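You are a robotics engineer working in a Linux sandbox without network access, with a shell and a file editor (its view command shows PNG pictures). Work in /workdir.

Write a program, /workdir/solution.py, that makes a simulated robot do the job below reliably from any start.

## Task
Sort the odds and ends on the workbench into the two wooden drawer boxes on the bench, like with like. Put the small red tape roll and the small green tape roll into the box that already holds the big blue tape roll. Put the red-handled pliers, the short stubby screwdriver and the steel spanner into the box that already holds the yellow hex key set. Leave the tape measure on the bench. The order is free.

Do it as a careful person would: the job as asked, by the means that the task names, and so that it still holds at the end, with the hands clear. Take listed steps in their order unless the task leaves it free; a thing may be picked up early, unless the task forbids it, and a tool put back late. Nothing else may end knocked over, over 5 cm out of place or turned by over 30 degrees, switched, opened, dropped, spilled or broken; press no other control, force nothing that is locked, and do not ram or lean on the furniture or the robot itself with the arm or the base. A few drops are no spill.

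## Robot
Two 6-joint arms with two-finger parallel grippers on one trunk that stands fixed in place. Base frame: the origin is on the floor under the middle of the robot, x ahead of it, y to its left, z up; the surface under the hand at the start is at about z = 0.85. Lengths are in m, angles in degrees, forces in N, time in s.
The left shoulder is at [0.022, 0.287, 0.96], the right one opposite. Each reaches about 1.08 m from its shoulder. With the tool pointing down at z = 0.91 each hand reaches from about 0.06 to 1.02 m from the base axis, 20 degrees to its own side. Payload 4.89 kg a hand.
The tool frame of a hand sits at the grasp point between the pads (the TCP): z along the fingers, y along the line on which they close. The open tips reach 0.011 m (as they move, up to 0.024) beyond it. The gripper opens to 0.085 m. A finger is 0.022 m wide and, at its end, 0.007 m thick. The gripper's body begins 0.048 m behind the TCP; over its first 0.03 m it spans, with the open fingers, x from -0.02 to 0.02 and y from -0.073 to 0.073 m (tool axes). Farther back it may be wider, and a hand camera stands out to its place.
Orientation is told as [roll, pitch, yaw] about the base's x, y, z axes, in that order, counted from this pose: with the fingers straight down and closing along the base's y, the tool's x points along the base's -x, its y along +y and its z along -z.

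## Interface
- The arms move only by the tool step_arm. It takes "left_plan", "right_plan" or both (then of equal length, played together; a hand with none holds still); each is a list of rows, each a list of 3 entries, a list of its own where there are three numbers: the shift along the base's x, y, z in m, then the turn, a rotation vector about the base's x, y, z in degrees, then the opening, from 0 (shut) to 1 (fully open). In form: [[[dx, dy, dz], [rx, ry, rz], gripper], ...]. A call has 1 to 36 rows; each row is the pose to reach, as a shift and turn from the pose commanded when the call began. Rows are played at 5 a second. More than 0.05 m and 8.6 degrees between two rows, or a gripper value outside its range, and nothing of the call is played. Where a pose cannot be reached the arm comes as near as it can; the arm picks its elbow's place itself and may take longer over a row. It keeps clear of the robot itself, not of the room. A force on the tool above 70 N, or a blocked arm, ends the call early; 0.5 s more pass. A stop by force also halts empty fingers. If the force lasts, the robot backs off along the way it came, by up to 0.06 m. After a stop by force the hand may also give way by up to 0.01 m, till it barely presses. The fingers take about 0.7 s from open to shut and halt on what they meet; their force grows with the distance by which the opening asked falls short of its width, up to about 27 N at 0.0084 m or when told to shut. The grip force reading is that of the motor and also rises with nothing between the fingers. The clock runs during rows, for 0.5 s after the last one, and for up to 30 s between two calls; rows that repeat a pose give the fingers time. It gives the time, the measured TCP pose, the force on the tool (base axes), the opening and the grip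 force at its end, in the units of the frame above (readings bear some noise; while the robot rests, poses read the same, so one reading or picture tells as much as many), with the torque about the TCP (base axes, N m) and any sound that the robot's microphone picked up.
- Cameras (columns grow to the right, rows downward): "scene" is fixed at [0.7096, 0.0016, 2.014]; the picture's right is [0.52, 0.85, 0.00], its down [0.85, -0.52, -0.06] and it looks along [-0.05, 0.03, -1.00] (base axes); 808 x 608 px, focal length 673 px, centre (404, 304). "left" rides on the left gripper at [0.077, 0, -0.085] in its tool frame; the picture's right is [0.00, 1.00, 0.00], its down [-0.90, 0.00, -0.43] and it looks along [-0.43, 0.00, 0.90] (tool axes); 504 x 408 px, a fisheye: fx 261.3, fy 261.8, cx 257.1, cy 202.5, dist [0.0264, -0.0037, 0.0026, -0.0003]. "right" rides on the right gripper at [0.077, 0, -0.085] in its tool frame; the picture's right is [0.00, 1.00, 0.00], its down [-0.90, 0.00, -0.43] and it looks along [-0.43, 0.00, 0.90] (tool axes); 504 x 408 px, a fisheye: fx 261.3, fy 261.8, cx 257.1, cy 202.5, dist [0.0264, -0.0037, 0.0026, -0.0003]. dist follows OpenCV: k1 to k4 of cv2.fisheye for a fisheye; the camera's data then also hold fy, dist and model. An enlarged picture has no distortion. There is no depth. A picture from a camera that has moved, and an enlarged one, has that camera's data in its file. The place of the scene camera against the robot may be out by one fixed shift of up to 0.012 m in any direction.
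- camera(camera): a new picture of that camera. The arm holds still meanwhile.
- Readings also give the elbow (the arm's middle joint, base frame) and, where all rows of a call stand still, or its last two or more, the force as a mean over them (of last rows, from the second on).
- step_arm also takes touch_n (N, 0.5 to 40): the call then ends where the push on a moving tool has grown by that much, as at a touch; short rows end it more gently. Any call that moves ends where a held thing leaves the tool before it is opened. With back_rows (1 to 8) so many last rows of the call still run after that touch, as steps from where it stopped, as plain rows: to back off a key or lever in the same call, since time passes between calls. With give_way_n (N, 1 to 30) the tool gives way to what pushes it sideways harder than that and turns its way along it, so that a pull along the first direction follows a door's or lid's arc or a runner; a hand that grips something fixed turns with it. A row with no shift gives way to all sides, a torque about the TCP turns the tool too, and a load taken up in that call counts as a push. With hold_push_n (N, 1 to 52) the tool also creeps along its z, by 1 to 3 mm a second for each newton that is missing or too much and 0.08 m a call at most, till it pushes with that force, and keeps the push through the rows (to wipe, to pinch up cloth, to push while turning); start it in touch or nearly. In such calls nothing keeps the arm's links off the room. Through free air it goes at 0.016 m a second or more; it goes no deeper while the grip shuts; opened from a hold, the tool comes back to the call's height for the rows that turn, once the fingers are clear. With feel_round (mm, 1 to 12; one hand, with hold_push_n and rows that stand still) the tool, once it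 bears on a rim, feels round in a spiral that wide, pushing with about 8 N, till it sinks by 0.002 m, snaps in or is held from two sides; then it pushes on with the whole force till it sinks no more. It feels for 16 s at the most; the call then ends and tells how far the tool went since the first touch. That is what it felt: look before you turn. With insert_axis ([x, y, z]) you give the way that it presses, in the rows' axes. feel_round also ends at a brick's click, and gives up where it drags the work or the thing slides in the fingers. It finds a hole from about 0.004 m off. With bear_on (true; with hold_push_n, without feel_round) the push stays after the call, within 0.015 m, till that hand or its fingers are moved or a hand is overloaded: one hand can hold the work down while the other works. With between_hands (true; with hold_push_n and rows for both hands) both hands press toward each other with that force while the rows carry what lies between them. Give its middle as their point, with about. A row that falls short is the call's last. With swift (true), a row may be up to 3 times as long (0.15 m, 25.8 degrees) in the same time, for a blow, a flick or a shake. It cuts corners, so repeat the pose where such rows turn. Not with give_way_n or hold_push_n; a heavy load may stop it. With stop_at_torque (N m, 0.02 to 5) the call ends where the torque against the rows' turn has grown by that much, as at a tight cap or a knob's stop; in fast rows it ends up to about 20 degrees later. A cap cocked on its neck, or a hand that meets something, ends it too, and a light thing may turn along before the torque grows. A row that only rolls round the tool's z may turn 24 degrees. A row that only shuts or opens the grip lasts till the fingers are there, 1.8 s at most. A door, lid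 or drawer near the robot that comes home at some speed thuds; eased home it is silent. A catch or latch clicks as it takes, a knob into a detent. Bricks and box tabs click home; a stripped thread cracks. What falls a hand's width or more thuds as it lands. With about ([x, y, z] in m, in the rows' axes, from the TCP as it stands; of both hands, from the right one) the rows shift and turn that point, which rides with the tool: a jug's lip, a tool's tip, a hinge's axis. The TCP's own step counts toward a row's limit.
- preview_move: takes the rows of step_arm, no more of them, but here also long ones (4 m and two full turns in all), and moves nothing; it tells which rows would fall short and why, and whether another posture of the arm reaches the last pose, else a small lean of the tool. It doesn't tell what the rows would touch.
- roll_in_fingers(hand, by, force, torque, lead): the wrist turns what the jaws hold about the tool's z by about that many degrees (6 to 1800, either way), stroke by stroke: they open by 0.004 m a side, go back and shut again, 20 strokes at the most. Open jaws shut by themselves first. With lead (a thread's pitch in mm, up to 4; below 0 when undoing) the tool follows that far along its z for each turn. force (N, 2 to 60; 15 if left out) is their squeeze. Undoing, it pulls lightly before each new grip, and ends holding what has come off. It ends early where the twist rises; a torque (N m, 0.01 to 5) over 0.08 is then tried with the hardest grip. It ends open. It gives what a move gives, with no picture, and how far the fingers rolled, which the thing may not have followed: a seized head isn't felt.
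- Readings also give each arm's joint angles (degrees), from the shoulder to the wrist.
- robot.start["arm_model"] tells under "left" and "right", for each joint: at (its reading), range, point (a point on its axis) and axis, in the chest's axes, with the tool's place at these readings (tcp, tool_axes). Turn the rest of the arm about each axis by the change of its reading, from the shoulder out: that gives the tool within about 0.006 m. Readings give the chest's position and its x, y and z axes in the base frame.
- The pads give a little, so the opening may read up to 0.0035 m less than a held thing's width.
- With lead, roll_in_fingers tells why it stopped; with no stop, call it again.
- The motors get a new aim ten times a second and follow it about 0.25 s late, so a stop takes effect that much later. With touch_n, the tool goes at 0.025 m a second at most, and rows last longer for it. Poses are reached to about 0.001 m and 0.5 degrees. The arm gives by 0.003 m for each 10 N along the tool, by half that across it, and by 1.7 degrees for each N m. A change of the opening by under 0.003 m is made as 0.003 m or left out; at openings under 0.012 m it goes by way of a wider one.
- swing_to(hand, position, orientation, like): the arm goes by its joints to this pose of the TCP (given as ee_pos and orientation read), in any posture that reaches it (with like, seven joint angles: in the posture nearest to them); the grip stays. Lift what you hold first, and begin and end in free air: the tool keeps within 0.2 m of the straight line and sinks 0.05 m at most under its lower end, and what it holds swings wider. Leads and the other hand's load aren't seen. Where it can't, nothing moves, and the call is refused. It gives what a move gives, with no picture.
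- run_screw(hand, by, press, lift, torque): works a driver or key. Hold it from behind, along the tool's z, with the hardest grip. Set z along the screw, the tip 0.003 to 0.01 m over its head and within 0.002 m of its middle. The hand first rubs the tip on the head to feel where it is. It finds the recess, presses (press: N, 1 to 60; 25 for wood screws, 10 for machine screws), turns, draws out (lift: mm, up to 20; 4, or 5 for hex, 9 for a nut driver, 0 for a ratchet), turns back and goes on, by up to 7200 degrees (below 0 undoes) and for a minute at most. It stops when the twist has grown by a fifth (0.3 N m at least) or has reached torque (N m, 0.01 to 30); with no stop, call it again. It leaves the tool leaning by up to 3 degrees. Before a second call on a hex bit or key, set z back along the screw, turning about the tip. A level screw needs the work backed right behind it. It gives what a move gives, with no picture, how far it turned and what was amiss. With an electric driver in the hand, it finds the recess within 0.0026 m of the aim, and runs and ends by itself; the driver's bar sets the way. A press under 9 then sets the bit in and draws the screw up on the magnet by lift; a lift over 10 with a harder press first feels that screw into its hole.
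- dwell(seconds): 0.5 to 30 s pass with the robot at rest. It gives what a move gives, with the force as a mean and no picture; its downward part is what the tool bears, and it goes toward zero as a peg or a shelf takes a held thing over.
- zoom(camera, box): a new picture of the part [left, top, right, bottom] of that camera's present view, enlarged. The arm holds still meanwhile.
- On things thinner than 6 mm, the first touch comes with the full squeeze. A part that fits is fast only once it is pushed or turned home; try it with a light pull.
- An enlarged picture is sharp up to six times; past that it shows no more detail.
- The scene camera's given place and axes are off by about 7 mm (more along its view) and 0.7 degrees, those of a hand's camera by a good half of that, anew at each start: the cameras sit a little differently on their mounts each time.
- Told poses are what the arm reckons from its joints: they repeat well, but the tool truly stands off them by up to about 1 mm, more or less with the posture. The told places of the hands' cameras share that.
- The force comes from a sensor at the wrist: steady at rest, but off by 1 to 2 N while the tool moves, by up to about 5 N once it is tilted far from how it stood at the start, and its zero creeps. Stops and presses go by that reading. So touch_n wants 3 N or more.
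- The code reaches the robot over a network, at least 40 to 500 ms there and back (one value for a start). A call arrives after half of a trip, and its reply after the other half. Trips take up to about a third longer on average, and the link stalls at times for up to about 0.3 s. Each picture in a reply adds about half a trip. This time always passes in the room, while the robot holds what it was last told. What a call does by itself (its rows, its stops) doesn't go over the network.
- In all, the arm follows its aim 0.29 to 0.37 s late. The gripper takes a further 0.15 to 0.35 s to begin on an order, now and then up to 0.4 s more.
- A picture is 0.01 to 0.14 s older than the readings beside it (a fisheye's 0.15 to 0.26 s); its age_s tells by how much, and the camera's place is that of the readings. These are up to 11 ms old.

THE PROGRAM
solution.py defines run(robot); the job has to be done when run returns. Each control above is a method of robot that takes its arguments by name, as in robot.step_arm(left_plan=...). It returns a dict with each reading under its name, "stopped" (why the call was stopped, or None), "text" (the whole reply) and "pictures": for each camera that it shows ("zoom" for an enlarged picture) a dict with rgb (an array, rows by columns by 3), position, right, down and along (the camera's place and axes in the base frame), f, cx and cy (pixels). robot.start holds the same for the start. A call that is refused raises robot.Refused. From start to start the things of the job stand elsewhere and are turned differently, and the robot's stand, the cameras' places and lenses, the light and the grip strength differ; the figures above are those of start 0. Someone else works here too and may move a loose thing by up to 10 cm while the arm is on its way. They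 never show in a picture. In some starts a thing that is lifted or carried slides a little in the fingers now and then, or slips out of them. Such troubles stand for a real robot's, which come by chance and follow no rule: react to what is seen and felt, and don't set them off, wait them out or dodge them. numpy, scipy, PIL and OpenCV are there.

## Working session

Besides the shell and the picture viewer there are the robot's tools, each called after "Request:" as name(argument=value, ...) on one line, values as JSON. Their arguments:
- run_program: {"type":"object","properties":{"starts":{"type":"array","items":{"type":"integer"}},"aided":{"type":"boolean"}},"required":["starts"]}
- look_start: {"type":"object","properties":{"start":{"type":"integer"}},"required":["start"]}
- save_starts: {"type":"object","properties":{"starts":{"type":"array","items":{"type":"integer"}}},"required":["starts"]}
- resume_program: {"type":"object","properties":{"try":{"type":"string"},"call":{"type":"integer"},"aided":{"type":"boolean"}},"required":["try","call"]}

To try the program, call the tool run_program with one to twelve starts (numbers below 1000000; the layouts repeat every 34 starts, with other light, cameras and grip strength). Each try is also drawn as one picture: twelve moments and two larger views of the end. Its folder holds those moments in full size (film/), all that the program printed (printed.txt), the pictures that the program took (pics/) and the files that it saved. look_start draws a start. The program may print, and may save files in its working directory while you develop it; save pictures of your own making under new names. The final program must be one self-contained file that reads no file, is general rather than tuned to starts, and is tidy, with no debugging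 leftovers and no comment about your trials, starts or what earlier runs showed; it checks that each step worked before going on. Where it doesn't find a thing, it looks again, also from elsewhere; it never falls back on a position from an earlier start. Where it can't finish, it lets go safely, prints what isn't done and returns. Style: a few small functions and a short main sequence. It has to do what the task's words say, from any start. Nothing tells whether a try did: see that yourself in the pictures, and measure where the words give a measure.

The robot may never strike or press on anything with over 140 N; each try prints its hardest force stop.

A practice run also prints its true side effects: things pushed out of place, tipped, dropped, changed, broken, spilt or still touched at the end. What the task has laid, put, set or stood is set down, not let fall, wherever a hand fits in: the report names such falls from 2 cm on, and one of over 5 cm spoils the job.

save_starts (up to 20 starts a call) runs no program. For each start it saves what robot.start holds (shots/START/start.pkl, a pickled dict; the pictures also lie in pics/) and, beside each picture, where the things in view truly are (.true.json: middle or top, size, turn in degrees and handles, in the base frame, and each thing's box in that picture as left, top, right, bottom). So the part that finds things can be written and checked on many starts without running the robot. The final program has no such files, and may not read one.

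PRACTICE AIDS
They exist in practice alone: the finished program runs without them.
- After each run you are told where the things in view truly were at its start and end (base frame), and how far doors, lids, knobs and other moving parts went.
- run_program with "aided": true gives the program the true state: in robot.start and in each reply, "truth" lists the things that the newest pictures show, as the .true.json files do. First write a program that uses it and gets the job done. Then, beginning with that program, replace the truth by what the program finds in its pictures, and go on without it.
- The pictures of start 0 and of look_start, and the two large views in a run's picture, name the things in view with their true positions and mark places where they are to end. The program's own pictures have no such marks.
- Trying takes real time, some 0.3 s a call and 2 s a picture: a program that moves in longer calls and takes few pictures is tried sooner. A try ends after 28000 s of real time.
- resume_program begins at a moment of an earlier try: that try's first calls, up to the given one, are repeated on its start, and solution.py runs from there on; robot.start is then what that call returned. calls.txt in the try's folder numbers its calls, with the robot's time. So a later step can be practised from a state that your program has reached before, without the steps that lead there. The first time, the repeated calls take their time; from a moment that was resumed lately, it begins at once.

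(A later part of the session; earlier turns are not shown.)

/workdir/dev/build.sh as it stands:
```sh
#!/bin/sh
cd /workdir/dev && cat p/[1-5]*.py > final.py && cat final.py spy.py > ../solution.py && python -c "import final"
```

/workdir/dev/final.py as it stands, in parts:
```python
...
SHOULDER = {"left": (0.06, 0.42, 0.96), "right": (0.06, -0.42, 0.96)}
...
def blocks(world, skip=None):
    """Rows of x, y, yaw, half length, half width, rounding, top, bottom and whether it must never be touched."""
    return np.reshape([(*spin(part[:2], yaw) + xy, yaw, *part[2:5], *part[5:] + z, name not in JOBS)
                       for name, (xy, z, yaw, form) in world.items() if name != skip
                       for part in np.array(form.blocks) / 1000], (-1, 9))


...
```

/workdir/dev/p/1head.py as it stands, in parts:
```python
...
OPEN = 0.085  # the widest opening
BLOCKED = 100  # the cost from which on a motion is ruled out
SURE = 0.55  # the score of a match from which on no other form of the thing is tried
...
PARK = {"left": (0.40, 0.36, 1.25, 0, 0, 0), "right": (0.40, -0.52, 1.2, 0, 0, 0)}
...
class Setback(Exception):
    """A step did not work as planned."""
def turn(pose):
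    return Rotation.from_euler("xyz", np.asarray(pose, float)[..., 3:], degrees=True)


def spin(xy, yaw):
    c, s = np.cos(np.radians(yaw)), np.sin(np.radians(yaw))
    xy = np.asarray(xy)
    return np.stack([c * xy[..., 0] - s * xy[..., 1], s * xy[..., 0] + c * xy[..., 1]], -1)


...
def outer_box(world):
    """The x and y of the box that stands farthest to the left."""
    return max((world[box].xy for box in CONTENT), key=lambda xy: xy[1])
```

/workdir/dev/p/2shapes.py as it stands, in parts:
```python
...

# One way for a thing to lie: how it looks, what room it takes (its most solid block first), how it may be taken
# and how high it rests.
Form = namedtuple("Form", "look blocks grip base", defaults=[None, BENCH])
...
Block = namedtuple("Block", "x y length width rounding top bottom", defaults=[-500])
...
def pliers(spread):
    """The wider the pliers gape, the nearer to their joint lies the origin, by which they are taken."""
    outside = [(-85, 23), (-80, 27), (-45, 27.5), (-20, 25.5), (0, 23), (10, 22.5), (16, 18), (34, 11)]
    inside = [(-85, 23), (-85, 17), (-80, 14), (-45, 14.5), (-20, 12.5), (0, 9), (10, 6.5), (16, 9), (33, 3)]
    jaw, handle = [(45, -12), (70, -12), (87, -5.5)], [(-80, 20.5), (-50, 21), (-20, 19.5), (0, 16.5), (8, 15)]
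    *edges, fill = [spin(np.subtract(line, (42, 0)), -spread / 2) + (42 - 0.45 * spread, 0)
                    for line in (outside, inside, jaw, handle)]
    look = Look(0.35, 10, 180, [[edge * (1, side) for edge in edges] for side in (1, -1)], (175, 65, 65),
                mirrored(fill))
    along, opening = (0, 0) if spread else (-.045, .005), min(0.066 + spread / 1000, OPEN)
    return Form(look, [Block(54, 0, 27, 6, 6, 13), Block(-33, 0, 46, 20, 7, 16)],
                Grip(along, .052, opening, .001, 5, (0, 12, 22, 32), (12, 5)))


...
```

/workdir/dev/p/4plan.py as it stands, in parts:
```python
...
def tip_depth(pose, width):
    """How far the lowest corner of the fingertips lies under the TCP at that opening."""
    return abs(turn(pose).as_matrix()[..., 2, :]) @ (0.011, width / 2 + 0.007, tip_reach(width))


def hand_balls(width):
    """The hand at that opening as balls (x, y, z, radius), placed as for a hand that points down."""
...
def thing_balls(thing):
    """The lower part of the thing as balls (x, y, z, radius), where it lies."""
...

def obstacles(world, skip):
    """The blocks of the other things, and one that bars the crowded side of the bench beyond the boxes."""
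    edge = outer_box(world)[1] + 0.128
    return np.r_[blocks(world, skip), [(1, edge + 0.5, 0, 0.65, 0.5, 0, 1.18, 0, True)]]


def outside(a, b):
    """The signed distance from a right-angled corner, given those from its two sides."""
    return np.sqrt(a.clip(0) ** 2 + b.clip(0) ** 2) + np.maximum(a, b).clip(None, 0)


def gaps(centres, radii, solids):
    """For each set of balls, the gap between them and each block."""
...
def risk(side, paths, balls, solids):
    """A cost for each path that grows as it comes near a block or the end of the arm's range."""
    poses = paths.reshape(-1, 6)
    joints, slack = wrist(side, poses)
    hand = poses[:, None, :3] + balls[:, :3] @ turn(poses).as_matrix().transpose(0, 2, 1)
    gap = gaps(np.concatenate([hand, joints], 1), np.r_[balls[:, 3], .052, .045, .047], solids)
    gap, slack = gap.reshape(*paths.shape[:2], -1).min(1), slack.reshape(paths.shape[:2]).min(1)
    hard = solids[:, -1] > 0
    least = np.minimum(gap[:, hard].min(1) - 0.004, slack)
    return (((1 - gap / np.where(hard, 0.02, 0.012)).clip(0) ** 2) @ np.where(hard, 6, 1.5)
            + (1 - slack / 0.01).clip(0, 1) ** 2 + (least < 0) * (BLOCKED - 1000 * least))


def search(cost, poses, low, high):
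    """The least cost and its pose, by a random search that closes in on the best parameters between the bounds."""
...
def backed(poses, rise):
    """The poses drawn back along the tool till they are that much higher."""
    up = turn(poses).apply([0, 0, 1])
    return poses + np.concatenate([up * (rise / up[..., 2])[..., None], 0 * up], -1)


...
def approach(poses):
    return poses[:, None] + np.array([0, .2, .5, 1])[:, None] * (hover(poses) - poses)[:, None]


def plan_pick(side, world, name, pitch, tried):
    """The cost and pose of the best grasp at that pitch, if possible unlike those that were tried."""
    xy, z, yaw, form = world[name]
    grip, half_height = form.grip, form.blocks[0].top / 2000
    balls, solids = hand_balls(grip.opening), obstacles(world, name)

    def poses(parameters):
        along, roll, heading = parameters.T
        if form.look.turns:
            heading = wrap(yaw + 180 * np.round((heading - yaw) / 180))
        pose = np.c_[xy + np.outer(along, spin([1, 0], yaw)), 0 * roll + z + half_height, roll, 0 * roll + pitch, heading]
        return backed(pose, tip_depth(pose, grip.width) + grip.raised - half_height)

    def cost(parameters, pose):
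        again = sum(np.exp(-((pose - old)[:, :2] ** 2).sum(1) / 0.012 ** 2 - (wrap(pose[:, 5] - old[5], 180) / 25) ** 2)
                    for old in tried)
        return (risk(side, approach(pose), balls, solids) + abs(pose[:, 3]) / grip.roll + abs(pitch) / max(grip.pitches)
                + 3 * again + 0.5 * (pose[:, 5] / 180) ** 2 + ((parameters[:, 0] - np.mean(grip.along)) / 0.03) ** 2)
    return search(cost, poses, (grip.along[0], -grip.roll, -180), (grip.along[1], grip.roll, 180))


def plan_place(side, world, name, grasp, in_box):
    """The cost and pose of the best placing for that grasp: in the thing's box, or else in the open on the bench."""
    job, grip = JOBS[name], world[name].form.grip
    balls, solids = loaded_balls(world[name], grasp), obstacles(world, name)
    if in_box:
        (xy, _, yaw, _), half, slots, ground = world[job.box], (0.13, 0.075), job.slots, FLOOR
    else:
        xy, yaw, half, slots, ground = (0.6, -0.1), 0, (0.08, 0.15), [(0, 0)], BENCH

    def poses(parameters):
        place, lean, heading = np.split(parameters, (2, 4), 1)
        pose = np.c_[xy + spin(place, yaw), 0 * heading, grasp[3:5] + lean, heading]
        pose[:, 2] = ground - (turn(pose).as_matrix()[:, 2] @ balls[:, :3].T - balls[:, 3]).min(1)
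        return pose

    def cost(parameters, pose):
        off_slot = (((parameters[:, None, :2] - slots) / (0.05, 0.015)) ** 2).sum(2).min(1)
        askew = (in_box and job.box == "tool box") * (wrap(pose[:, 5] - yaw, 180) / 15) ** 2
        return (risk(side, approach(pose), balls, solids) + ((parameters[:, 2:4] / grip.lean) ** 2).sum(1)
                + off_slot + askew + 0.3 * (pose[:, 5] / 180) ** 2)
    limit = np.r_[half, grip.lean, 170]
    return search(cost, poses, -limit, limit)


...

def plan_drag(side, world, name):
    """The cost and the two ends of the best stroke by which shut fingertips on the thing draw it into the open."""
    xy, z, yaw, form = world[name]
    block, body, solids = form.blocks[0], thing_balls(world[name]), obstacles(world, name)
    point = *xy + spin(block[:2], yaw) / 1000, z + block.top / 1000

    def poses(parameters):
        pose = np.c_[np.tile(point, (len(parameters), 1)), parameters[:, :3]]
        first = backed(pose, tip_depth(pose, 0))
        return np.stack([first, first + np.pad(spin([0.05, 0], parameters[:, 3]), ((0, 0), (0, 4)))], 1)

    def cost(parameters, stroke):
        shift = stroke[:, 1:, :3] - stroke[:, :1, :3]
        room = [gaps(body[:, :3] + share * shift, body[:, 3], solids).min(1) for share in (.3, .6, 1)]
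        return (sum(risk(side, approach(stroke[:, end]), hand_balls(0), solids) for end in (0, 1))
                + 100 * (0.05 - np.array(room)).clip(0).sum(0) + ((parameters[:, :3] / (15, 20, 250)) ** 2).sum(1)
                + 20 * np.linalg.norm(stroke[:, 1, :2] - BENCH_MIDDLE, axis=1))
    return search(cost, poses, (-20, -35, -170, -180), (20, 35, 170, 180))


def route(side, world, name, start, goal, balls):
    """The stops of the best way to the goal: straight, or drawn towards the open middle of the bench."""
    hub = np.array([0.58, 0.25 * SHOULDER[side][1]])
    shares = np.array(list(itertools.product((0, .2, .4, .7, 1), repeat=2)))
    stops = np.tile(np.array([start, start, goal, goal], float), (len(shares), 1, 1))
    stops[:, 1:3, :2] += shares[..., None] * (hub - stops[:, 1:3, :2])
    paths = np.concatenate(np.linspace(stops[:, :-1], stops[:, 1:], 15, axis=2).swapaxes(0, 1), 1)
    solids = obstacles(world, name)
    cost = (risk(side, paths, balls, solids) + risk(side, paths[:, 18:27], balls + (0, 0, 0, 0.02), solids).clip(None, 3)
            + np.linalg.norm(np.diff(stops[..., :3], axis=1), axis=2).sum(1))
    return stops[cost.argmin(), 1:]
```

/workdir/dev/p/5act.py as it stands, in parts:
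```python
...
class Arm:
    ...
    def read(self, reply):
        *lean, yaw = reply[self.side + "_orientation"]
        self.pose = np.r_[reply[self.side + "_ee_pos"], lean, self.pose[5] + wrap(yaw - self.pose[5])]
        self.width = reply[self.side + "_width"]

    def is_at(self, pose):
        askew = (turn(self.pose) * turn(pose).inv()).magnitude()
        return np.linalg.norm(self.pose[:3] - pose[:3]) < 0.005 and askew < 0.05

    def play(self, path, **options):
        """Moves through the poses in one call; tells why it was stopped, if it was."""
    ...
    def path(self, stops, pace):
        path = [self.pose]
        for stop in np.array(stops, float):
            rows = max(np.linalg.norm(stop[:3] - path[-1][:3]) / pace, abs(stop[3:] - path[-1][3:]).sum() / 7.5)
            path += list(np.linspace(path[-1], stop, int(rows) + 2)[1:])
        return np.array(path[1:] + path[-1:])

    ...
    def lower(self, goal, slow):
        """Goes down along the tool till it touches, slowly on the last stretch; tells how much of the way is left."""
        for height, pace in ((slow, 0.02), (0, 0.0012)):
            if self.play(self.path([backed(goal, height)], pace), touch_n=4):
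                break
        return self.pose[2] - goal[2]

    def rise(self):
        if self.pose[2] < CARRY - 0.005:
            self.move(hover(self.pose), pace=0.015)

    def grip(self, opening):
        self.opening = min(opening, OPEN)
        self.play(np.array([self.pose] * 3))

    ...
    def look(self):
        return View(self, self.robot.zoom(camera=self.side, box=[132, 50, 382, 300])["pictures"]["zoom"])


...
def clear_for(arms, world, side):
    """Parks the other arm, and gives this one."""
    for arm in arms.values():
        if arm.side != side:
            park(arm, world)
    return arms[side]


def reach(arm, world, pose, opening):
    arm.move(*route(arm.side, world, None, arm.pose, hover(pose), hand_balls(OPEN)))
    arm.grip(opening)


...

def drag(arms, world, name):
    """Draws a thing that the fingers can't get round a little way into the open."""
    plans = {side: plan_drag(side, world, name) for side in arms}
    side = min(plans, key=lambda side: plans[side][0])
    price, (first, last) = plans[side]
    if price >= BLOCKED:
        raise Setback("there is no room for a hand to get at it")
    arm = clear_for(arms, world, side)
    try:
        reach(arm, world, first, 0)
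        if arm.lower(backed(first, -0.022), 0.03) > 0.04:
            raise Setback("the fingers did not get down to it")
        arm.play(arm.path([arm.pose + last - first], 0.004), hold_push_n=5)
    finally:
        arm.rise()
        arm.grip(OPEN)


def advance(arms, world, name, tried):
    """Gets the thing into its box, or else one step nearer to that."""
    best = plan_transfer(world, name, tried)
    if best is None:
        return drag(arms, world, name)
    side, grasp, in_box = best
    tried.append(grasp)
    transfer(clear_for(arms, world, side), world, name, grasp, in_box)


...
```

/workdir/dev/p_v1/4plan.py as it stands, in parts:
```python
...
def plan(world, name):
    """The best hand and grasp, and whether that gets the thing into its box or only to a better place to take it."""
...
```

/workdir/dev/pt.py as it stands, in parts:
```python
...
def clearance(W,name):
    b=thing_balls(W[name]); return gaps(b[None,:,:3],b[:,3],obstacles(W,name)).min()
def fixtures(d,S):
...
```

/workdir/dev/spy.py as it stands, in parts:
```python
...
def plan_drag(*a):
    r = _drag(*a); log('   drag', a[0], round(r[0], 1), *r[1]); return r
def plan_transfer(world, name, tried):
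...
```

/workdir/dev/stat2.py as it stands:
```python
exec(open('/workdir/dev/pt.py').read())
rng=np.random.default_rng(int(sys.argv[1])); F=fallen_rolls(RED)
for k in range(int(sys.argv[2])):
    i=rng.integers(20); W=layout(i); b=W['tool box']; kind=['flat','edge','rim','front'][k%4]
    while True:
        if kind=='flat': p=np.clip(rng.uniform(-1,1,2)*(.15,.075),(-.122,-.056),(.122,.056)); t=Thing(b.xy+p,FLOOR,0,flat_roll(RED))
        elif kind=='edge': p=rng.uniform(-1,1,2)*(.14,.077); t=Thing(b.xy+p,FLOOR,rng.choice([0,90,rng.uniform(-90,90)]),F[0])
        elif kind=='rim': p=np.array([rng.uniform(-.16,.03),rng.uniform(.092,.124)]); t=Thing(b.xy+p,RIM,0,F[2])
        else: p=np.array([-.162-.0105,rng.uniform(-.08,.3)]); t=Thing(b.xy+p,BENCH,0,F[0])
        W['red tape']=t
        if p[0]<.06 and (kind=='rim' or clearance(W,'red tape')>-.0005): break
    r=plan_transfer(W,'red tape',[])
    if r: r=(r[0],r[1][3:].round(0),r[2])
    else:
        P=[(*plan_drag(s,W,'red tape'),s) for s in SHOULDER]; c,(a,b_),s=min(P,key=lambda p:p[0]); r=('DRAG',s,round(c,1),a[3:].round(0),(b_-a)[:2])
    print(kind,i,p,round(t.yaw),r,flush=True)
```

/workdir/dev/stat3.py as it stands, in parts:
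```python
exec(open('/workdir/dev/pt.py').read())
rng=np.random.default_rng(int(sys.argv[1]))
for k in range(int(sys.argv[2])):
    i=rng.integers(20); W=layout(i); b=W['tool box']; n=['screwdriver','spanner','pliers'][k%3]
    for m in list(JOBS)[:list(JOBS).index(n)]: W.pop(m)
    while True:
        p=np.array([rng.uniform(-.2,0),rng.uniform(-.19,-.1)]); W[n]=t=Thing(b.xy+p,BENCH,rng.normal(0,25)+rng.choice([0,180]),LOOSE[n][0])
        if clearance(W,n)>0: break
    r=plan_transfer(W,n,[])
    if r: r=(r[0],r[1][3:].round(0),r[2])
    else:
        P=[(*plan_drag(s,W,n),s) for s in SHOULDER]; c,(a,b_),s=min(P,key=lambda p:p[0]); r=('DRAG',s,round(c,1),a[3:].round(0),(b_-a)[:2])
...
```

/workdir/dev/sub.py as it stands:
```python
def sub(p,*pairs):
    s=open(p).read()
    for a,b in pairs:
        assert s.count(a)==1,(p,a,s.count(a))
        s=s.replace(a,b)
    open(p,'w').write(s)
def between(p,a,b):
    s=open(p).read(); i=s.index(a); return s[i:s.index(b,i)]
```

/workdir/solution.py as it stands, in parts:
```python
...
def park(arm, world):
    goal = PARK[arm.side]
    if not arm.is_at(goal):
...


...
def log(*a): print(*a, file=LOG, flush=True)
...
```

```bash
cd /workdir/runs; echo "## 34"; grep -v 'found\|SURVEY\|cabinet' 013_start34/log.txt | awk '/===== spanner/{c++} c==2||c==3' | grep -v 'TRUE [ipt]\|TRUE st' | cut -c1-230 | head -40; echo "## 36"; grep -v 'found\|SURVEY\|cabinet' 013_start36/log.txt | tail -22 | cut -c1-250
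```

```text
## 34
===== spanner
   plan None cpu 3.0
   drag left 4.7 [  0.7452  -0.0069   0.8815   2.1199  10.8645 -88.3094] [  0.738   -0.0564   0.8815   2.1199  10.8645 -88.3094]
   drag right 4.7 [  0.7457  -0.0069   0.8814  -0.6752 -10.846   90.6301] [  0.7441  -0.0568   0.8814  -0.6752 -10.846   90.6301]
  #346 t=741.7 r n=20 at [0.7448, -0.0291, 0.9947] [-0.5, -10.9, 90.8] w 0.0851 F [0.3, 0.3, -0.4] 
  #347 t=743.8 r n=3 at [0.7451, -0.0284, 0.9946] [-0.5, -10.9, 90.8] w 0.0 F [-0.5, -0.4, -0.1] 
  #348 t=748.9 r n=7 touch at [0.7454, -0.0083, 0.8898] [-0.5, -10.9, 90.8] w 0.0 F [-0.5, -0.1, 0.0] 
  #349 t=752.0 r n=27 touch at [0.7461, -0.0064, 0.8803] [-1.0, -10.7, 90.4] w 0.0 F [-0.2, 0.0, 1.6] stopped in row 12 (right hand): the force on the tool changed by as much as was asked; the
   lower to [  0.746   -0.0026   0.8594  -0.6752 -10.846   90.6301] early 0.0209
  #350 t=755.5 r n=14 at [0.7441, -0.0539, 0.8759] [-1.2, -10.9, 90.4] w 0.0 F [0.3, 5.4, 7.2] 
  #351 t=758.4 r n=11 at [0.7416, -0.0785, 0.9913] [-1.0, -10.7, 90.4] w 0.0 F [-0.6, 0.0, 0.0] 
  #352 t=760.7 r n=3 at [0.7417, -0.0783, 0.9918] [-0.7, -10.8, 90.3] w 0.0851 F [0.0, 0.1, -0.1] 
   TRUE spanner [0.755, 0.0, 0.854] 1.0 tilt 1 [0.848, 0.859] [0.174, 0.03, 0.009]
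===== spanner
   plan None cpu 3.5
   drag left 5.0 [  0.7448  -0.0059   0.8816  -3.0465 -10.8221  91.749 ] [  0.7413  -0.0558   0.8816  -3.0465 -10.8221  91.749 ]
   drag right 5.0 [  0.7459  -0.0058   0.8813  -0.5119 -10.7561  90.9862] [  0.7442  -0.0558   0.8813  -0.5119 -10.7561  90.9862]
  #393 t=837.2 r n=20 at [0.7456, -0.0279, 0.9951] [-0.6, -10.8, 91.1] w 0.0851 F [-0.8, -0.4, -0.2] 
  #394 t=839.7 r n=3 at [0.7456, -0.0279, 0.9951] [-0.6, -10.8, 91.1] w 0.0 F [-0.6, -0.2, -0.3] 
  #395 t=844.9 r n=7 touch at [0.7457, -0.0073, 0.8897] [-0.6, -10.8, 91.1] w 0.0 F [-1.1, -0.6, 0.1] 
  #396 t=847.7 r n=27 touch at [0.7462, -0.0055, 0.8807] [-0.5, -10.8, 91.1] w 0.0 F [-1.0, -0.2, 1.1] stopped in row 11 (right hand): the force on the tool changed by as much as was asked; the
   lower to [  0.746   -0.0016   0.8593  -0.5119 -10.7561  90.9862] early 0.0214
  #397 t=851.2 r n=14 at [0.7446, -0.0526, 0.8759] [-0.7, -11.0, 91.2] w 0.0 F [-0.4, 3.9, 6.5] 
  #398 t=854.1 r n=11 at [0.7431, -0.0775, 0.9916] [-0.6, -10.8, 91.1] w 0.0 F [-0.8, 0.1, -0.8] 
  #399 t=856.2 r n=3 at [0.7431, -0.0775, 0.9916] [-0.6, -10.8, 91.1] w 0.0851 F [-1.0, 0.0, -0.6] 
   TRUE spanner [0.755, 0.0, 0.854] 1.0 tilt 1 [0.848, 0.859] [0.174, 0.03, 0.009]
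===== pliers
   plan ('left', array([  0.5524,  -0.2594,   0.8715,   0.0005,   0.    , -58.9661]), True) cpu 5.4
  #439 t=928.8 l n=15 at [0.5524, -0.2594, 0.9945] [0.1, 0.0, -58.6] w 0.0851 F [-0.6, 0.5, 1.2] 
  #440 t=930.5 l n=3 at [0.5525, -0.2594, 0.9947] [0.1, 0.0, -59.1] w 0.0664 F [-0.4, 0.5, 0.9] 
  #441 t=935.9 l n=7 touch at [0.5525, -0.2595, 0.8806] [0.1, 0.1, -58.6] w 0.0664 F [0.3, -0.1, 1.0] 
  #442 t=938.4 l n=9 touch at [0.5524, -0.2596, 0.8717] [0.1, 0.1, -59.1] w 0.0664 F [-0.4, 0.6, 1.0] 
   lower to [  0.5524  -0.2594   0.8715   0.0005   0.     -58.9661] early 0.0002
  #443 t=940.1 l n=3 at [0.5525, -0.2596, 0.8722] [0.1, 0.1, -59.1] w 0.0541 F [-0.4, 0.9, 1.7] 
  #444 t=943.4 l n=11 at [0.5525, -0.2598, 0.9949] [0.1, 0.1, -59.1] w 0.0541 F [-0.1, -0.1, -1.5] 
  #445 t=947.9 l n=19 at [0.7568, 0.1287, 0.9947] [1.0, -0.5, -0.6] w 0.0541 F [-0.3, -0.9, -1.4] 
  #446 t=953.0 l n=7 touch at [0.7585, 0.13, 0.8908] [0.6, -0.4, -0.1] w 0.0541 F [-0.2, -0.2, 0.1] 
  #447 t=956.5 l n=22 touch at [0.7588, 0.1301, 0.8783] [0.6, -0.3, -0.1] w 0.0541 F [-0.6, 0.4, 0.1] stopped in row 15 (left hand): the force on the tool changed by as much as was asked; the 
   lower to [ 0.7584  0.1305  0.8667  0.7885 -0.448  -0.3399] early 0.0116
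  #448 t=958.2 l n=3 at [0.7588, 0.13, 0.8783] [0.6, -0.3, -0.1] w 0.0637 F [-0.3, 0.1, 2.2] 
## 36
  #123 t=299.8 l n=3 at [0.6899, 0.2805, 0.9954] [-0.2, 12.3, -83.1] w 0.0852 F [-0.3, -0.2, -0.8] 
   TRUE insulating tape [0.687, 0.307, 0.865] -175.0 tilt 180 [0.856, 0.875] [0.062, 0.062, 0.019]
   TRUE insulating tape [0.513, 0.154, 0.859] 123.0 tilt 0 [0.85, 0.869] [0.062, 0.062, 0.019]
   TRUE pliers [0.508, -0.31, 0.858] 105.0 tilt 1 [0.848, 0.867] [0.173, 0.04, 0.016]
   TRUE stubby screwdriver [0.847, -0.077, 0.859] 64.0 tilt 166 [0.832, 0.887] [0.095, 0.036, 0.033]
   TRUE spanner [0.639, -0.151, 0.854] 170.0 tilt 1 [0.848, 0.859] [0.174, 0.03, 0.009]
   TRUE tape measure [0.64, -0.34, 0.883] -90.0 tilt 1 [0.85, 0.917] [0.072, 0.032, 0.067]
===== green tape
   plan ('right', array([  0.5071,   0.1582,   0.8733,   0.0021,  25.    , 139.6037]), True) cpu 11.8
  #164 t=384.5 r n=23 at [0.4613, 0.1628, 1.004] [0.2, 23.9, 133.2] w 0.0852 F [0.4, -1.3, 0.1] 
  #165 t=385.4 r n=4 at [0.4634, 0.1908, 0.9967] [-0.1, 24.8, 138.5] w 0.0852 F [0.9, -0.9, 0.6] 
  #166 t=386.9 r n=3 at [0.4635, 0.1907, 0.9964] [-0.1, 24.8, 138.7] w 0.076 F [0.3, -1.0, 0.4] 
  #167 t=392.8 r n=8 touch at [0.5033, 0.1605, 0.8824] [-0.1, 24.8, 139.7] w 0.076 F [-0.7, -0.6, 0.8] 
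  #168 t=395.7 r n=10 touch at [0.5078, 0.1585, 0.8733] [0.2, 25.4, 139.8] w 0.076 F [0.3, -1.6, 1.4] 
   lower to [  0.5071   0.1582   0.8733   0.0021  25.     139.6037] early 0.0
  #169 t=398.2 r n=3 at [0.5077, 0.1586, 0.8734] [0.2, 25.4, 139.8] w 0.0604 F [-0.1, -1.0, 1.2] 
  #170 t=401.1 r n=11 at [0.4675, 0.1932, 0.9839] [0.3, 25.0, 139.4] w 0.0604 F [0.4, -1.1, -0.2] 
  #171 t=402.4 r n=3 at [0.4676, 0.1932, 0.9838] [0.3, 25.0, 139.4] w 0.0604 F [0.1, -1.2, 0.0] 
  #172 t=403.3 r n=3 at [0.4677, 0.1932, 0.9838] [0.3, 25.0, 139.4] w 0.0604 F [0.3, -1.1, 0.0] 
  #173 t=405.0 r n=3 at [0.4677, 0.1932, 0.9838] [0.3, 25.0, 139.4] w 0.0696 F [0.0, -0.9, 0.0] 
  #174 t=405.9 r n=3 at [0.4677, 0.1932, 0.9838] [0.3, 25.0, 139.4] w 0.0696 F [0.0, -0.9, 0.1] 
  #175 t=406.9 r n=3 at [0.4677, 0.1932, 0.9838] [0.3, 25.0, 139.4] w 0.0696 F [0.2, -1.3, 0.0] 
```

```bash
cd /workdir/dev; python - <<'E'
from sub import *
p='p/4plan.py'
sub(p,(between(p,'def obstacles','def outside'),'''def obstacles(side, world, skip=None):
    """The blocks of the things, one for the other, parked hand and one that bars the bench beyond the boxes."""
    x, y, z = PARK["left" if side == "right" else "right"][:3]
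    parked = x - 0.04, y, 0, 0.08, 0.06, 0.05, z + 0.4, z - 0.06, True
    beyond = 1, outer_box(world)[1] + 0.628, 0, 0.65, 0.5, 0, 1.18, 0, True
    return np.r_[blocks(world, skip), [parked, beyond]]


def placed(poses, balls):
    """The middles of the hand's balls in each pose."""
    return poses[:, None, :3] + balls[:, :3] @ turn(poses).as_matrix().transpose(0, 2, 1)


'''),
('''    hand = poses[:, None, :3] + balls[:, :3] @ turn(poses).as_matrix().transpose(0, 2, 1)
    gap = gaps(np.concatenate([hand, joints], 1),''','''    gap = gaps(np.concatenate([placed(poses, balls), joints], 1),'''),
(between(p,'def plan_drag','def route'),'''def plan_push(side, world, name):
    """The cost and the two ends of the best stroke by which the shut fingertips push the thing into the open."""
    xy, z, yaw, form = thing = world[name]
    balls, body, solids = hand_balls(0), thing_balls(thing), obstacles(side, world, name)
    longest_run_up = 0.07 if form.look.turns else 0  # a flat roll is pushed from inside its hole

    def poses(parameters):
        along, run_up, way = parameters[:, :3].T
        ahead, contact = spin([1, 0], way), xy + np.outer(along, spin([1, 0], yaw))
        ends = [np.c_[contact + ahead * reach, 0 * way + z, parameters[:, 3:]] for reach in (-run_up[:, None], PUSH)]
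        return np.stack([backed(end, tip_depth(end, 0)) for end in ends], 1)

    def cost(parameters, stroke):
        first, last, shift = stroke[:, 0], stroke[:, 1], np.pad(spin([PUSH, 0], parameters[:, 2]), ((0, 0), (0, 1)))
        room = [gaps(body[:, :3] + share * shift[:, None], body[:, 3], solids).min(1) for share in (.3, .6, 1)]
        clear = gaps(placed(first, balls), balls[:, 3], blocks({name: thing})).min(1)
        return (risk(side, np.concatenate([approach(first), approach(last)], 1), balls, solids)
                + 100 * (0.05 - np.array(room)).clip(0).sum(0) + 3000 * (0.002 - clear).clip(0, 0.006)
                + 40 * np.linalg.norm(xy + shift[:, :2] - open_ground(world), axis=1)
                + ((parameters[:, [1, 3, 4, 5]] / (0.1, 25, 25, 250)) ** 2).sum(1))
    low, high = (form.grip.along[0], 0, -180), (form.grip.along[1], longest_run_up, 180)
    return search(cost, poses, (*low, -35, -35, -170), (*high, 35, 35, 170))


'''),
('''    balls, solids = hand_balls(grip.opening), obstacles(world, name)''','''    balls, solids = hand_balls(grip.opening), obstacles(side, world, name)'''),
('grasp), obstacles(world, name)','grasp), obstacles(side, world, name)'),
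('    solids = obstacles(world, name)\n    cost','    solids = obstacles(side, world, name)\n    cost'),
('xy, yaw, half, slots, ground = (0.6, -0.1), 0, (0.08, 0.15)','xy, yaw, half, slots, ground = open_ground(world), 0, (0.05, 0.15)'),
('def outside','''def open_ground(world):
    """The middle of the open part of the bench, in front of the boxes and to their right."""
    return outer_box(world) - (0.2, 0.44)


def outside'''))
sub('p/1head.py',('BLOCKED = 100','PUSH = 0.045  # how far a thing that the fingers can\'t get round is pushed at a time\nBLOCKED = 100'))
p='p/5act.py'
sub(p,(between(p,'def drag','def advance'),'''def push(arms, world, name):
    """Pushes a thing that the fingers can't get round a little way into the open."""
    plans = {side: plan_push(side, world, name) for side in arms}
    side = min(plans, key=lambda side: plans[side][0])
    price, (first, last) = plans[side]
    if price >= BLOCKED:
        raise Setback("there is no room for a hand to get at it")
    arm = clear_for(arms, world, side)
    try:
        reach(arm, world, first, 0)
        arm.lower(backed(first, -0.003), 0.012)
        arm.play(arm.path([arm.pose + last - first], 0.005), hold_push_n=3, touch_n=12)
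    finally:
        arm.rise()
        arm.grip(OPEN)


'''),('return drag(','return push('),
('''    def is_at(self, pose):
        askew = (turn(self.pose) * turn(pose).inv()).magnitude()
        return np.linalg.norm(self.pose[:3] - pose[:3]) < 0.005 and askew < 0.05
''','''    def is_at(self, pose):
        askew = (turn(self.pose) * turn(pose).inv()).magnitude()
        return np.linalg.norm(self.pose[:3] - pose[:3]) < 0.02 and askew < 0.1
'''))
for f in ('stat2.py','stat3.py','spy.py'):
    s=open(f).read().replace('plan_drag','plan_push'); open(f,'w').write(s)
sub('pt.py',('obstacles(W,name)',"obstacles('left',W,name)"))
sub('stat3.py',("rng.uniform(-.19,-.1)","rng.uniform(-.15,-.1)"),("rng.normal(0,25)","rng.normal(0,6)"),("(b_-a)[:2])","'from',(a[:2]-t.xy),'by',(b_-a)[:2],'clear %.3f'%gaps(placed(a[None],hand_balls(0)),hand_balls(0)[:,3],blocks({n:t})).min())"))
E
./build.sh; python stat3.py 1 12 > o1.txt 2>&1 & python stat3.py 2 12 > o2.txt 2>&1; wait; sort o1.txt o2.txt | sed 's/array//g; s/  */ /g; s/np.float64//' | grep -v '^rim'
```

```text
pliers 0.034 -0.033 177 clear 0.005 ('DRAG', 'left', (14.5), ([-12., -8., -86.]), 'from', ([0.001, 0.074]), 'by', ([ 0. , -0.115]), 'clear 0.033')
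pliers 0.034 -0.090 12 clear 0.003 ('DRAG', 'left', (12.8), ([ -9., -9., -79.]), 'from', ([0.019, 0.074]), 'by', ([-0.018, -0.113]), 'clear 0.030')
pliers 0.034 -0.092 1 clear 0.005 ('DRAG', 'left', (12.3), ([-12., -9., -84.]), 'from', ([0.009, 0.072]), 'by', ([-0.027, -0.112]), 'clear 0.031')
pliers 0.035 -0.081 174 clear 0.005 ('DRAG', 'left', (12.7), ([-11., -9., -78.]), 'from', ([0.008, 0.075]), 'by', ([-0.013, -0.114]), 'clear 0.033')
pliers 0.039 -0.062 -178 clear 0.010 ('DRAG', 'right', (18.5), ([ 13., 21., -65.]), 'from', ([ 0.101, -0.011]), 'by', ([-0.106, 0. ]), 'clear 0.002')
pliers 0.043 -0.157 -173 clear 0.005 ('left', ([ 5., -32., 7.]), True)
pliers 0.047 -0.177 -176 clear 0.013 ('right', ([ 0., -12., 4.]), True)
pliers 0.048 -0.141 175 clear 0.017 ('DRAG', 'left', (8.2), ([ 9., -13., -3.]), 'from', ([-0.054, 0.052]), 'by', ([ 0.071, -0.09 ]), 'clear 0.023')
screwdriver 0.018 -0.005 2 clear 0.002 ('DRAG', 'left', (16.5), ([-5., 8., 90.]), 'from', ([0.001, 0.066]), 'by', ([-0.049, -0.104]), 'clear 0.037')
screwdriver 0.024 -0.110 7 clear 0.006 ('DRAG', 'right', (13.2), ([ 22., -12., -25.]), 'from', ([-0.086, 0.044]), 'by', ([ 0.07 , -0.092]), 'clear 0.037')
screwdriver 0.026 -0.170 175 clear 0.008 ('DRAG', 'left', (9.3), ([ 12., -14., -2.]), 'from', ([-0.024, 0.05 ]), 'by', ([ 0.055, -0.096]), 'clear 0.014')
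screwdriver 0.027 -0.021 5 clear 0.011 ('DRAG', 'left', (12.2), ([-5., 10., 89.]), 'from', ([-0.018, 0.072]), 'by', ([-0.015, -0.114]), 'clear 0.042')
screwdriver 0.029 -0.190 -5 clear 0.025 ('left', ([-0., 0., -5.]), True)
screwdriver 0.038 -0.040 5 clear 0.022 ('left', ([ -25., 12., -175.]), True)
screwdriver 0.041 -0.010 172 clear 0.026 ('right', ([25., 0., -8.]), True)
screwdriver 0.042 -0.097 -7 clear 0.019 ('right', ([25., 25., -7.]), True)
spanner 0.020 -0.062 2 clear 0.002 ('DRAG', 'left', (12.4), ([-2., 6., 85.]), 'from', ([-0.001, 0.071]), 'by', ([-0.016, -0.113]), 'clear 0.050')
spanner 0.031 -0.163 1 clear 0.013 ('left', ([0., 0., 1.]), True)
spanner 0.039 -0.161 -1 clear 0.024 ('left', ([ 0., 0., -1.]), True)
spanner 0.040 -0.035 180 clear 0.023 ('DRAG', 'right', (10.5), ([ 9., 19., -86.]), 'from', ([0.058, 0.014]), 'by', ([-0.031, -0.063]), 'clear 0.002')
spanner 0.041 -0.199 176 clear 0.034 ('left', ([ 0., 0., -4.]), True)
spanner 0.045 -0.108 -179 clear 0.033 ('DRAG', 'right', (5.2), ([ 4., -14., 90.]), 'from', ([0.014, 0.015]), 'by', ([-0.028, -0.063]), 'clear 0.002')
spanner 0.047 -0.090 -180 clear 0.029 ('DRAG', 'left', (5.8), ([ -8., -11., 93.]), 'from', ([0.01 , 0.017]), 'by', ([-0.041, -0.059]), 'clear 0.003')
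spanner 0.048 -0.145 2 clear 0.029 ('left', ([-0., -8., 2.]), True)
```

```bash
cd /workdir/dev; python - <<'E'
from sub import *
p='p/4plan.py'
sub(p,('''        return (risk(side, np.concatenate([approach(first), approach(last)], 1), balls, solids)
''','''        path = np.concatenate([approach(first), np.linspace(first, last, 8, axis=1), approach(last)], 1)
        return (risk(side, path, balls, solids)
'''))
E
./build.sh; time python stat3.py 1 12 > o1.txt 2>&1 & python stat3.py 2 12 > o2.txt 2>&1; wait; sort o1.txt o2.txt | sed 's/array//g; s/  */ /g; s/np.float64//' | grep DRAG
```

```text
pliers 0.034 -0.033 177 clear 0.005 ('DRAG', 'right', (27.2), ([-26., -22., 118.]), 'from', ([-0.065, -0.032]), 'by', ([0.104, 0.027]), 'clear 0.002')
pliers 0.034 -0.090 12 clear 0.003 ('DRAG', 'right', (18.2), ([ 34., -16., -36.]), 'from', ([-0.106, 0.014]), 'by', ([ 0.082, -0.061]), 'clear 0.004')
pliers 0.034 -0.092 1 clear 0.005 ('DRAG', 'left', (18.9), ([ 12., 22., -101.]), 'from', ([-0.107, 0.014]), 'by', ([ 0.095, -0.043]), 'clear 0.007')
pliers 0.035 -0.081 174 clear 0.005 ('DRAG', 'right', (21.0), ([ 13., 35., -73.]), 'from', ([ 0.098, -0.023]), 'by', ([-0.115, 0. ]), 'clear 0.002')
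pliers 0.039 -0.062 -178 clear 0.010 ('DRAG', 'right', (18.5), ([ 13., 21., -65.]), 'from', ([ 0.101, -0.011]), 'by', ([-0.106, 0. ]), 'clear 0.002')
pliers 0.048 -0.141 175 clear 0.017 ('DRAG', 'right', (9.7), ([ 3., 12., -86.]), 'from', ([0.105, 0.015]), 'by', ([-0.105, -0.041]), 'clear 0.005')
screwdriver 0.018 -0.005 2 clear 0.002 ('DRAG', 'right', (25.1), ([ 35., -20., 15.]), 'from', ([ 0.045, -0.021]), 'by', ([-0.113, 0. ]), 'clear 0.002')
screwdriver 0.024 -0.110 7 clear 0.006 ('DRAG', 'right', (18.6), ([-35., -23., 144.]), 'from', ([-0.075, -0.003]), 'by', ([ 0.077, -0.048]), 'clear 0.010')
screwdriver 0.026 -0.170 175 clear 0.008 ('DRAG', 'right', (14.2), ([-32., 34., 156.]), 'from', ([-0.044, 0.038]), 'by', ([ 0.062, -0.087]), 'clear 0.003')
screwdriver 0.027 -0.021 5 clear 0.011 ('DRAG', 'right', (20.4), ([-31., -35., 101.]), 'from', ([-0.07 , -0.007]), 'by', ([ 0.057, -0.045]), 'clear 0.002')
spanner 0.020 -0.062 2 clear 0.002 ('DRAG', 'right', (13.9), ([ 15., -33., 78.]), 'from', ([-0.03, -0.02]), 'by', ([-0.008, -0.044]), 'clear 0.002')
spanner 0.040 -0.035 180 clear 0.023 ('DRAG', 'right', (10.4), ([ 2., 16., -89.]), 'from', ([0.029, 0.014]), 'by', ([-0.019, -0.065]), 'clear 0.002')
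spanner 0.045 -0.108 -179 clear 0.033 ('DRAG', 'left', (5.1), ([ -2., -12., 93.]), 'from', ([0.02 , 0.016]), 'by', ([-0.043, -0.058]), 'clear 0.002')
spanner 0.047 -0.090 -180 clear 0.029 ('DRAG', 'right', (5.9), ([ 2., 20., -83.]), 'from', ([0.051, 0.014]), 'by', ([-0.046, -0.058]), 'clear 0.002')
real	1m26.980s
user	1m24.648s
sys	0m1.386s
```

```bash
cd /workdir/dev; python - <<'E'
from sub import *
p='p/4plan.py'
sub(p,(between(p,'def plan_push','def route'),'''def plan_push(side, world, name, way):
    """The cost and the ends of the best stroke by which the shut fingertips push the thing that way into the open."""
    xy, z, yaw, form = thing = world[name]
    balls, body, solids = hand_balls(0), thing_balls(thing), obstacles(side, world, name)
    ahead = np.pad(spin([1, 0], yaw + way), (0, 4))
    room = gaps(body[:, :3] + np.array([.3, .6, 1])[:, None, None] * PUSH * ahead[:3], body[:, 3], solids).min(1)
    crowded = 100 * (0.05 - room).clip(0).sum() + 40 * np.linalg.norm(xy + PUSH * ahead[:2] - open_ground(world))
    span = 0.08 if form.look.turns else 0  # a flat roll is pushed from inside its hole

    def poses(parameters):
        along, run_up = parameters[:, :2].T
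        pose = np.c_[xy + np.outer(along, spin([1, 0], yaw)), 0 * along + z, parameters[:, 2:]]
        contact = backed(pose, tip_depth(pose, 0))
        return np.stack([contact - np.outer(run_up, ahead), contact, contact + PUSH * ahead], 1)

    def cost(parameters, stroke):
        first, contact, last = stroke.swapaxes(0, 1)
        path = np.concatenate([approach(first), np.linspace(first, last, 6, axis=1), approach(last)], 1)
        before, after = (gaps(placed(at, balls), balls[:, 3], blocks({name: thing})).min(1) for at in (first, contact))
        return (crowded + risk(side, path, balls, solids) + ((parameters / (0.07, 0.1, 25, 25, 250)) ** 2).sum(1)
                + 3000 * ((0.002 - before).clip(0, 0.008) + (after + 0.004).clip(0)))
    return search(cost, poses, (-span, 0, -35, -35, -170), (span, span / 2, 35, 35, 170))


'''))
sub('p/5act.py',('''    plans = {side: plan_push(side, world, name) for side in arms}
    side = min(plans, key=lambda side: plans[side][0])
    price, (first, last) = plans[side]
''','''    plans = [(*plan_push(side, world, name, way), side) for side in arms for way in range(0, 360, 90)]
    price, (first, _, last), side = min(plans, key=lambda plan: plan[0])
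'''))
for f,n in (('stat2.py',"'red tape'"),('stat3.py','n')):
    sub(f,(f'W,{n}),s) for s in SHOULDER]; c,(a,b_),s',f'W,{n},w),s) for s in SHOULDER for w in range(0,360,90)]; c,(a,m_,b_),s'))
sub('stat3.py',("'from',(a[:2]-t.xy)","'from',spin(backed(a,t.z-a[2])[:2]-t.xy,-t.yaw)"))
sub('spy.py',("*r[1]); return r","a[3], r[1][0]); return r"))
E
./build.sh; time python stat3.py 1 12 > o1.txt 2>&1 & python stat3.py 2 12 > o2.txt 2>&1; wait; sort o1.txt o2.txt | sed 's/array//g; s/  */ /g; s/np.float64//' | grep DRAG
```

```text
pliers 0.034 -0.033 177 clear 0.005 ('DRAG', 'right', (21.2), ([ 2., 7., -87.]), 'from', ([-0.103, 0. ]), 'by', ([-0.085, 0.004]), 'clear 0.003')
pliers 0.034 -0.090 12 clear 0.003 ('DRAG', 'left', (14.3), ([-12., -26., 39.]), 'from', ([-0.08 , 0.035]), 'by', ([ 0.017, -0.078]), 'clear 0.002')
pliers 0.034 -0.092 1 clear 0.005 ('DRAG', 'right', (15.5), ([-34., -24., 71.]), 'from', ([-0.08, 0.04]), 'by', ([ 0.002, -0.085]), 'clear 0.003')
pliers 0.035 -0.081 174 clear 0.005 ('DRAG', 'right', (20.3), ([ 1., -5., 89.]), 'from', ([-0.101, 0. ]), 'by', ([-0.085, 0.008]), 'clear 0.002')
pliers 0.039 -0.062 -178 clear 0.010 ('DRAG', 'right', (18.0), ([ 3., -5., 90.]), 'from', ([-0.101, -0. ]), 'by', ([-0.085, -0.002]), 'clear 0.003')
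pliers 0.048 -0.141 175 clear 0.017 ('DRAG', 'right', (5.9), ([ 0., -3., 22.]), 'from', ([ 0.053, -0.029]), 'by', ([-0.007, -0.074]), 'clear 0.003')
screwdriver 0.018 -0.005 2 clear 0.002 ('DRAG', 'right', (24.3), ([ 12., 27., -82.]), 'from', ([0.065, 0. ]), 'by', ([-0.083, -0.002]), 'clear 0.003')
screwdriver 0.024 -0.110 7 clear 0.006 ('DRAG', 'left', (16.8), ([-26., -14., 69.]), 'from', ([-0.052, 0.013]), 'by', ([ 0.007, -0.057]), 'clear 0.002')
screwdriver 0.026 -0.170 175 clear 0.008 ('DRAG', 'right', (6.9), ([ 1., -1., 7.]), 'from', ([ 0.029, -0.019]), 'by', ([-0.005, -0.064]), 'clear 0.002')
screwdriver 0.027 -0.021 5 clear 0.011 ('DRAG', 'right', (19.2), ([ -2., -13., 92.]), 'from', ([0.064, 0. ]), 'by', ([-0.084, -0.007]), 'clear 0.003')
spanner 0.020 -0.062 2 clear 0.002 ('DRAG', 'right', (23.1), ([ -5., -24., 95.]), 'from', ([ 0.099, -0. ]), 'by', ([-0.084, -0.004]), 'clear 0.003')
spanner 0.040 -0.035 180 clear 0.023 ('DRAG', 'right', (12.3), ([ 32., -3., -10.]), 'from', ([-0.022, -0.025]), 'by', ([-0. , -0.07]), 'clear 0.002')
spanner 0.045 -0.108 -179 clear 0.033 ('DRAG', 'right', (5.8), ([ 0., -7., 23.]), 'from', ([ 0.078, -0.026]), 'by', ([ 0.001, -0.071]), 'clear 0.003')
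spanner 0.047 -0.090 -180 clear 0.029 ('DRAG', 'right', (7.5), ([ -2., 15., -93.]), 'from', ([-0.065, -0.024]), 'by', ([ 0. , -0.069]), 'clear 0.002')
real	2m11.316s
user	2m8.437s
sys	0m1.568s
```

```bash
cd /workdir/dev; python - <<'E'
from sub import *
p='p/4plan.py'
sub(p,('''        before, after = (gaps(placed(at, balls), balls[:, 3], blocks({name: thing})).min(1) for at in (first, contact))
''','''        before, *after = (gaps(placed(pose, balls), balls[:, 3], blocks({name: thing})).min(1)
                          for pose in (first, contact, contact + 0.015 * ahead))
'''),('(after + 0.004)','(np.minimum(*after) + 0.004)'))
sub('p/2shapes.py',('[Block(54, 0, 27, 6, 6, 13), Block(-33, 0, 46, 20, 7, 16)],','[Block(-33, 20, 46, 0, 7, 16), Block(-33, -20, 46, 0, 7, 16), Block(50, 0, 31, 6, 6, 13)],'),
('''what room it takes (its most solid block first), how it may be taken
# and how high it rests.''','''what room it takes, how it may be taken and how high it rests.'''))
E
./build.sh; python stat3.py 1 12 > o1.txt 2>&1 & python stat3.py 2 12 > o2.txt 2>&1; wait; sort o1.txt o2.txt | sed 's/array//g; s/  */ /g; s/np.float64//' | grep 'pliers.*DRAG'; cd ../runs; for s in 34 52 36; do grep 'SURVEY\|=====' 013_start$s/log.txt | tr '\n' ' '; echo; done; grep 'TRUE pl' 013_start52/log.txt | uniq;  sed -n '120,130p' 013_start36/calls.txt | cut -c1-100; cat >> ../solution.py <<'E'

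_inspect2 = inspect
def inspect(arms, world):
    robot = arms['left'].robot
    for arm in arms.values(): park(arm, world)
    for t in robot.robot.camera(camera='scene').get('truth', []):
        if t['name'] in ('insulating tape', 'pliers', 'spanner', 'stubby screwdriver', 'tape measure'): log('   TRUE', t['name'], t['centre'], t['yaw'], 'tilt', t['tilt'], t['foot_top_z'], t['size'])
    robot.n += 1; _inspect2(arms, world)
E
tail -8 ../solution.py > ../dev/truth.py
```

```text
pliers 0.034 -0.033 177 clear 0.005 ('DRAG', 'right', (15.3), ([-10., 4., -92.]), 'from', ([-0.001, -0.001]), 'by', ([-0.002, -0.046]), 'clear 0.001')
pliers 0.034 -0.090 12 clear 0.003 ('DRAG', 'left', (13.2), ([ 18., -15., -24.]), 'from', ([-0.08 , 0.003]), 'by', ([ 0.01 , -0.047]), 'clear 0.002')
pliers 0.034 -0.092 1 clear 0.005 ('DRAG', 'left', (11.7), ([ 5., -22., -1.]), 'from', ([-0.08 , 0.002]), 'by', ([ 0.001, -0.047]), 'clear 0.002')
pliers 0.035 -0.081 174 clear 0.005 ('DRAG', 'right', (13.8), ([11., -6., 84.]), 'from', ([ 0. , -0.002]), 'by', ([-0.005, -0.047]), 'clear 0.001')
pliers 0.039 -0.062 -178 clear 0.010 ('DRAG', 'right', (13.0), ([-1., -3., 91.]), 'from', ([-0.011, -0.001]), 'by', ([ 0.001, -0.046]), 'clear 0.001')
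pliers 0.043 -0.157 -173 clear 0.005 ('DRAG', 'left', (7.7), ([-1., -4., 15.]), 'from', ([ 0.033, -0.031]), 'by', ([ 0.009, -0.075]), 'clear 0.002')
pliers 0.048 -0.141 175 clear 0.017 ('DRAG', 'right', (5.9), ([ 0., -3., 22.]), 'from', ([ 0.053, -0.029]), 'by', ([-0.007, -0.074]), 'clear 0.003')
SURVEY 0 call 0 ===== spanner ===== green tape ===== red tape SURVEY 1 call 76 ===== red tape SURVEY 2 call 128 ===== green tape SURVEY 3 call 179 ===== screwdriver SURVEY 4 call 269 ===== spanner SURVEY 5 call 354 ===== spanner SURVEY 6 call 401 ===== pliers SURVEY 7 call 452 ===== spanner SURVEY 8 call 499 ===== spanner SURVEY 9 call 546 ===== spanner SURVEY 10 call 592 ===== spanner SURVEY 11 call 639 ===== spanner SURVEY 12 call 686 ===== spanner SURVEY 13 call 733 
SURVEY 0 call 0 ===== pliers ===== green tape ===== red tape SURVEY 1 call 74 ===== red tape SURVEY 2 call 127 ===== green tape SURVEY 3 call 183 ===== screwdriver SURVEY 4 call 235 ===== spanner SURVEY 5 call 287 ===== pliers SURVEY 6 call 333 ===== pliers SURVEY 7 call 380 ===== pliers SURVEY 8 call 427 ===== pliers SURVEY 9 call 474 ===== pliers SURVEY 10 call 521 ===== pliers SURVEY 11 call 567 ===== pliers SURVEY 12 call 614 ===== pliers SURVEY 13 call 661 
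SURVEY 0 call 0 ===== screwdriver ===== green tape ===== red tape SURVEY 1 call 74 ===== red tape SURVEY 2 call 125 ===== green tape 
   TRUE pliers [0.701, -0.052, 0.858] 172.0 tilt 1 [0.848, 0.867] [0.173, 0.04, 0.016]
   TRUE pliers [0.701, -0.05, 0.858] 174.0 tilt 1 [0.848, 0.867] [0.173, 0.04, 0.016]
   TRUE pliers [0.701, -0.048, 0.858] 177.0 tilt 1 [0.848, 0.867] [0.173, 0.04, 0.016]
   TRUE pliers [0.7, -0.046, 0.858] -179.0 tilt 1 [0.848, 0.867] [0.173, 0.04, 0.016]
   TRUE pliers [0.701, -0.046, 0.858] -179.0 tilt 1 [0.848, 0.867] [0.173, 0.04, 0.016]
120 293.7 s step_arm
121 295.4 s step_arm
122 298.1 s step_arm
123 299.8 s step_arm
124 304.0 s step_arm
125 304.2 s camera
126 306.1 s step_arm
127 306.2 s zoom
128 308.3 s step_arm
129 308.4 s zoom
130 310.5 s step_arm
```

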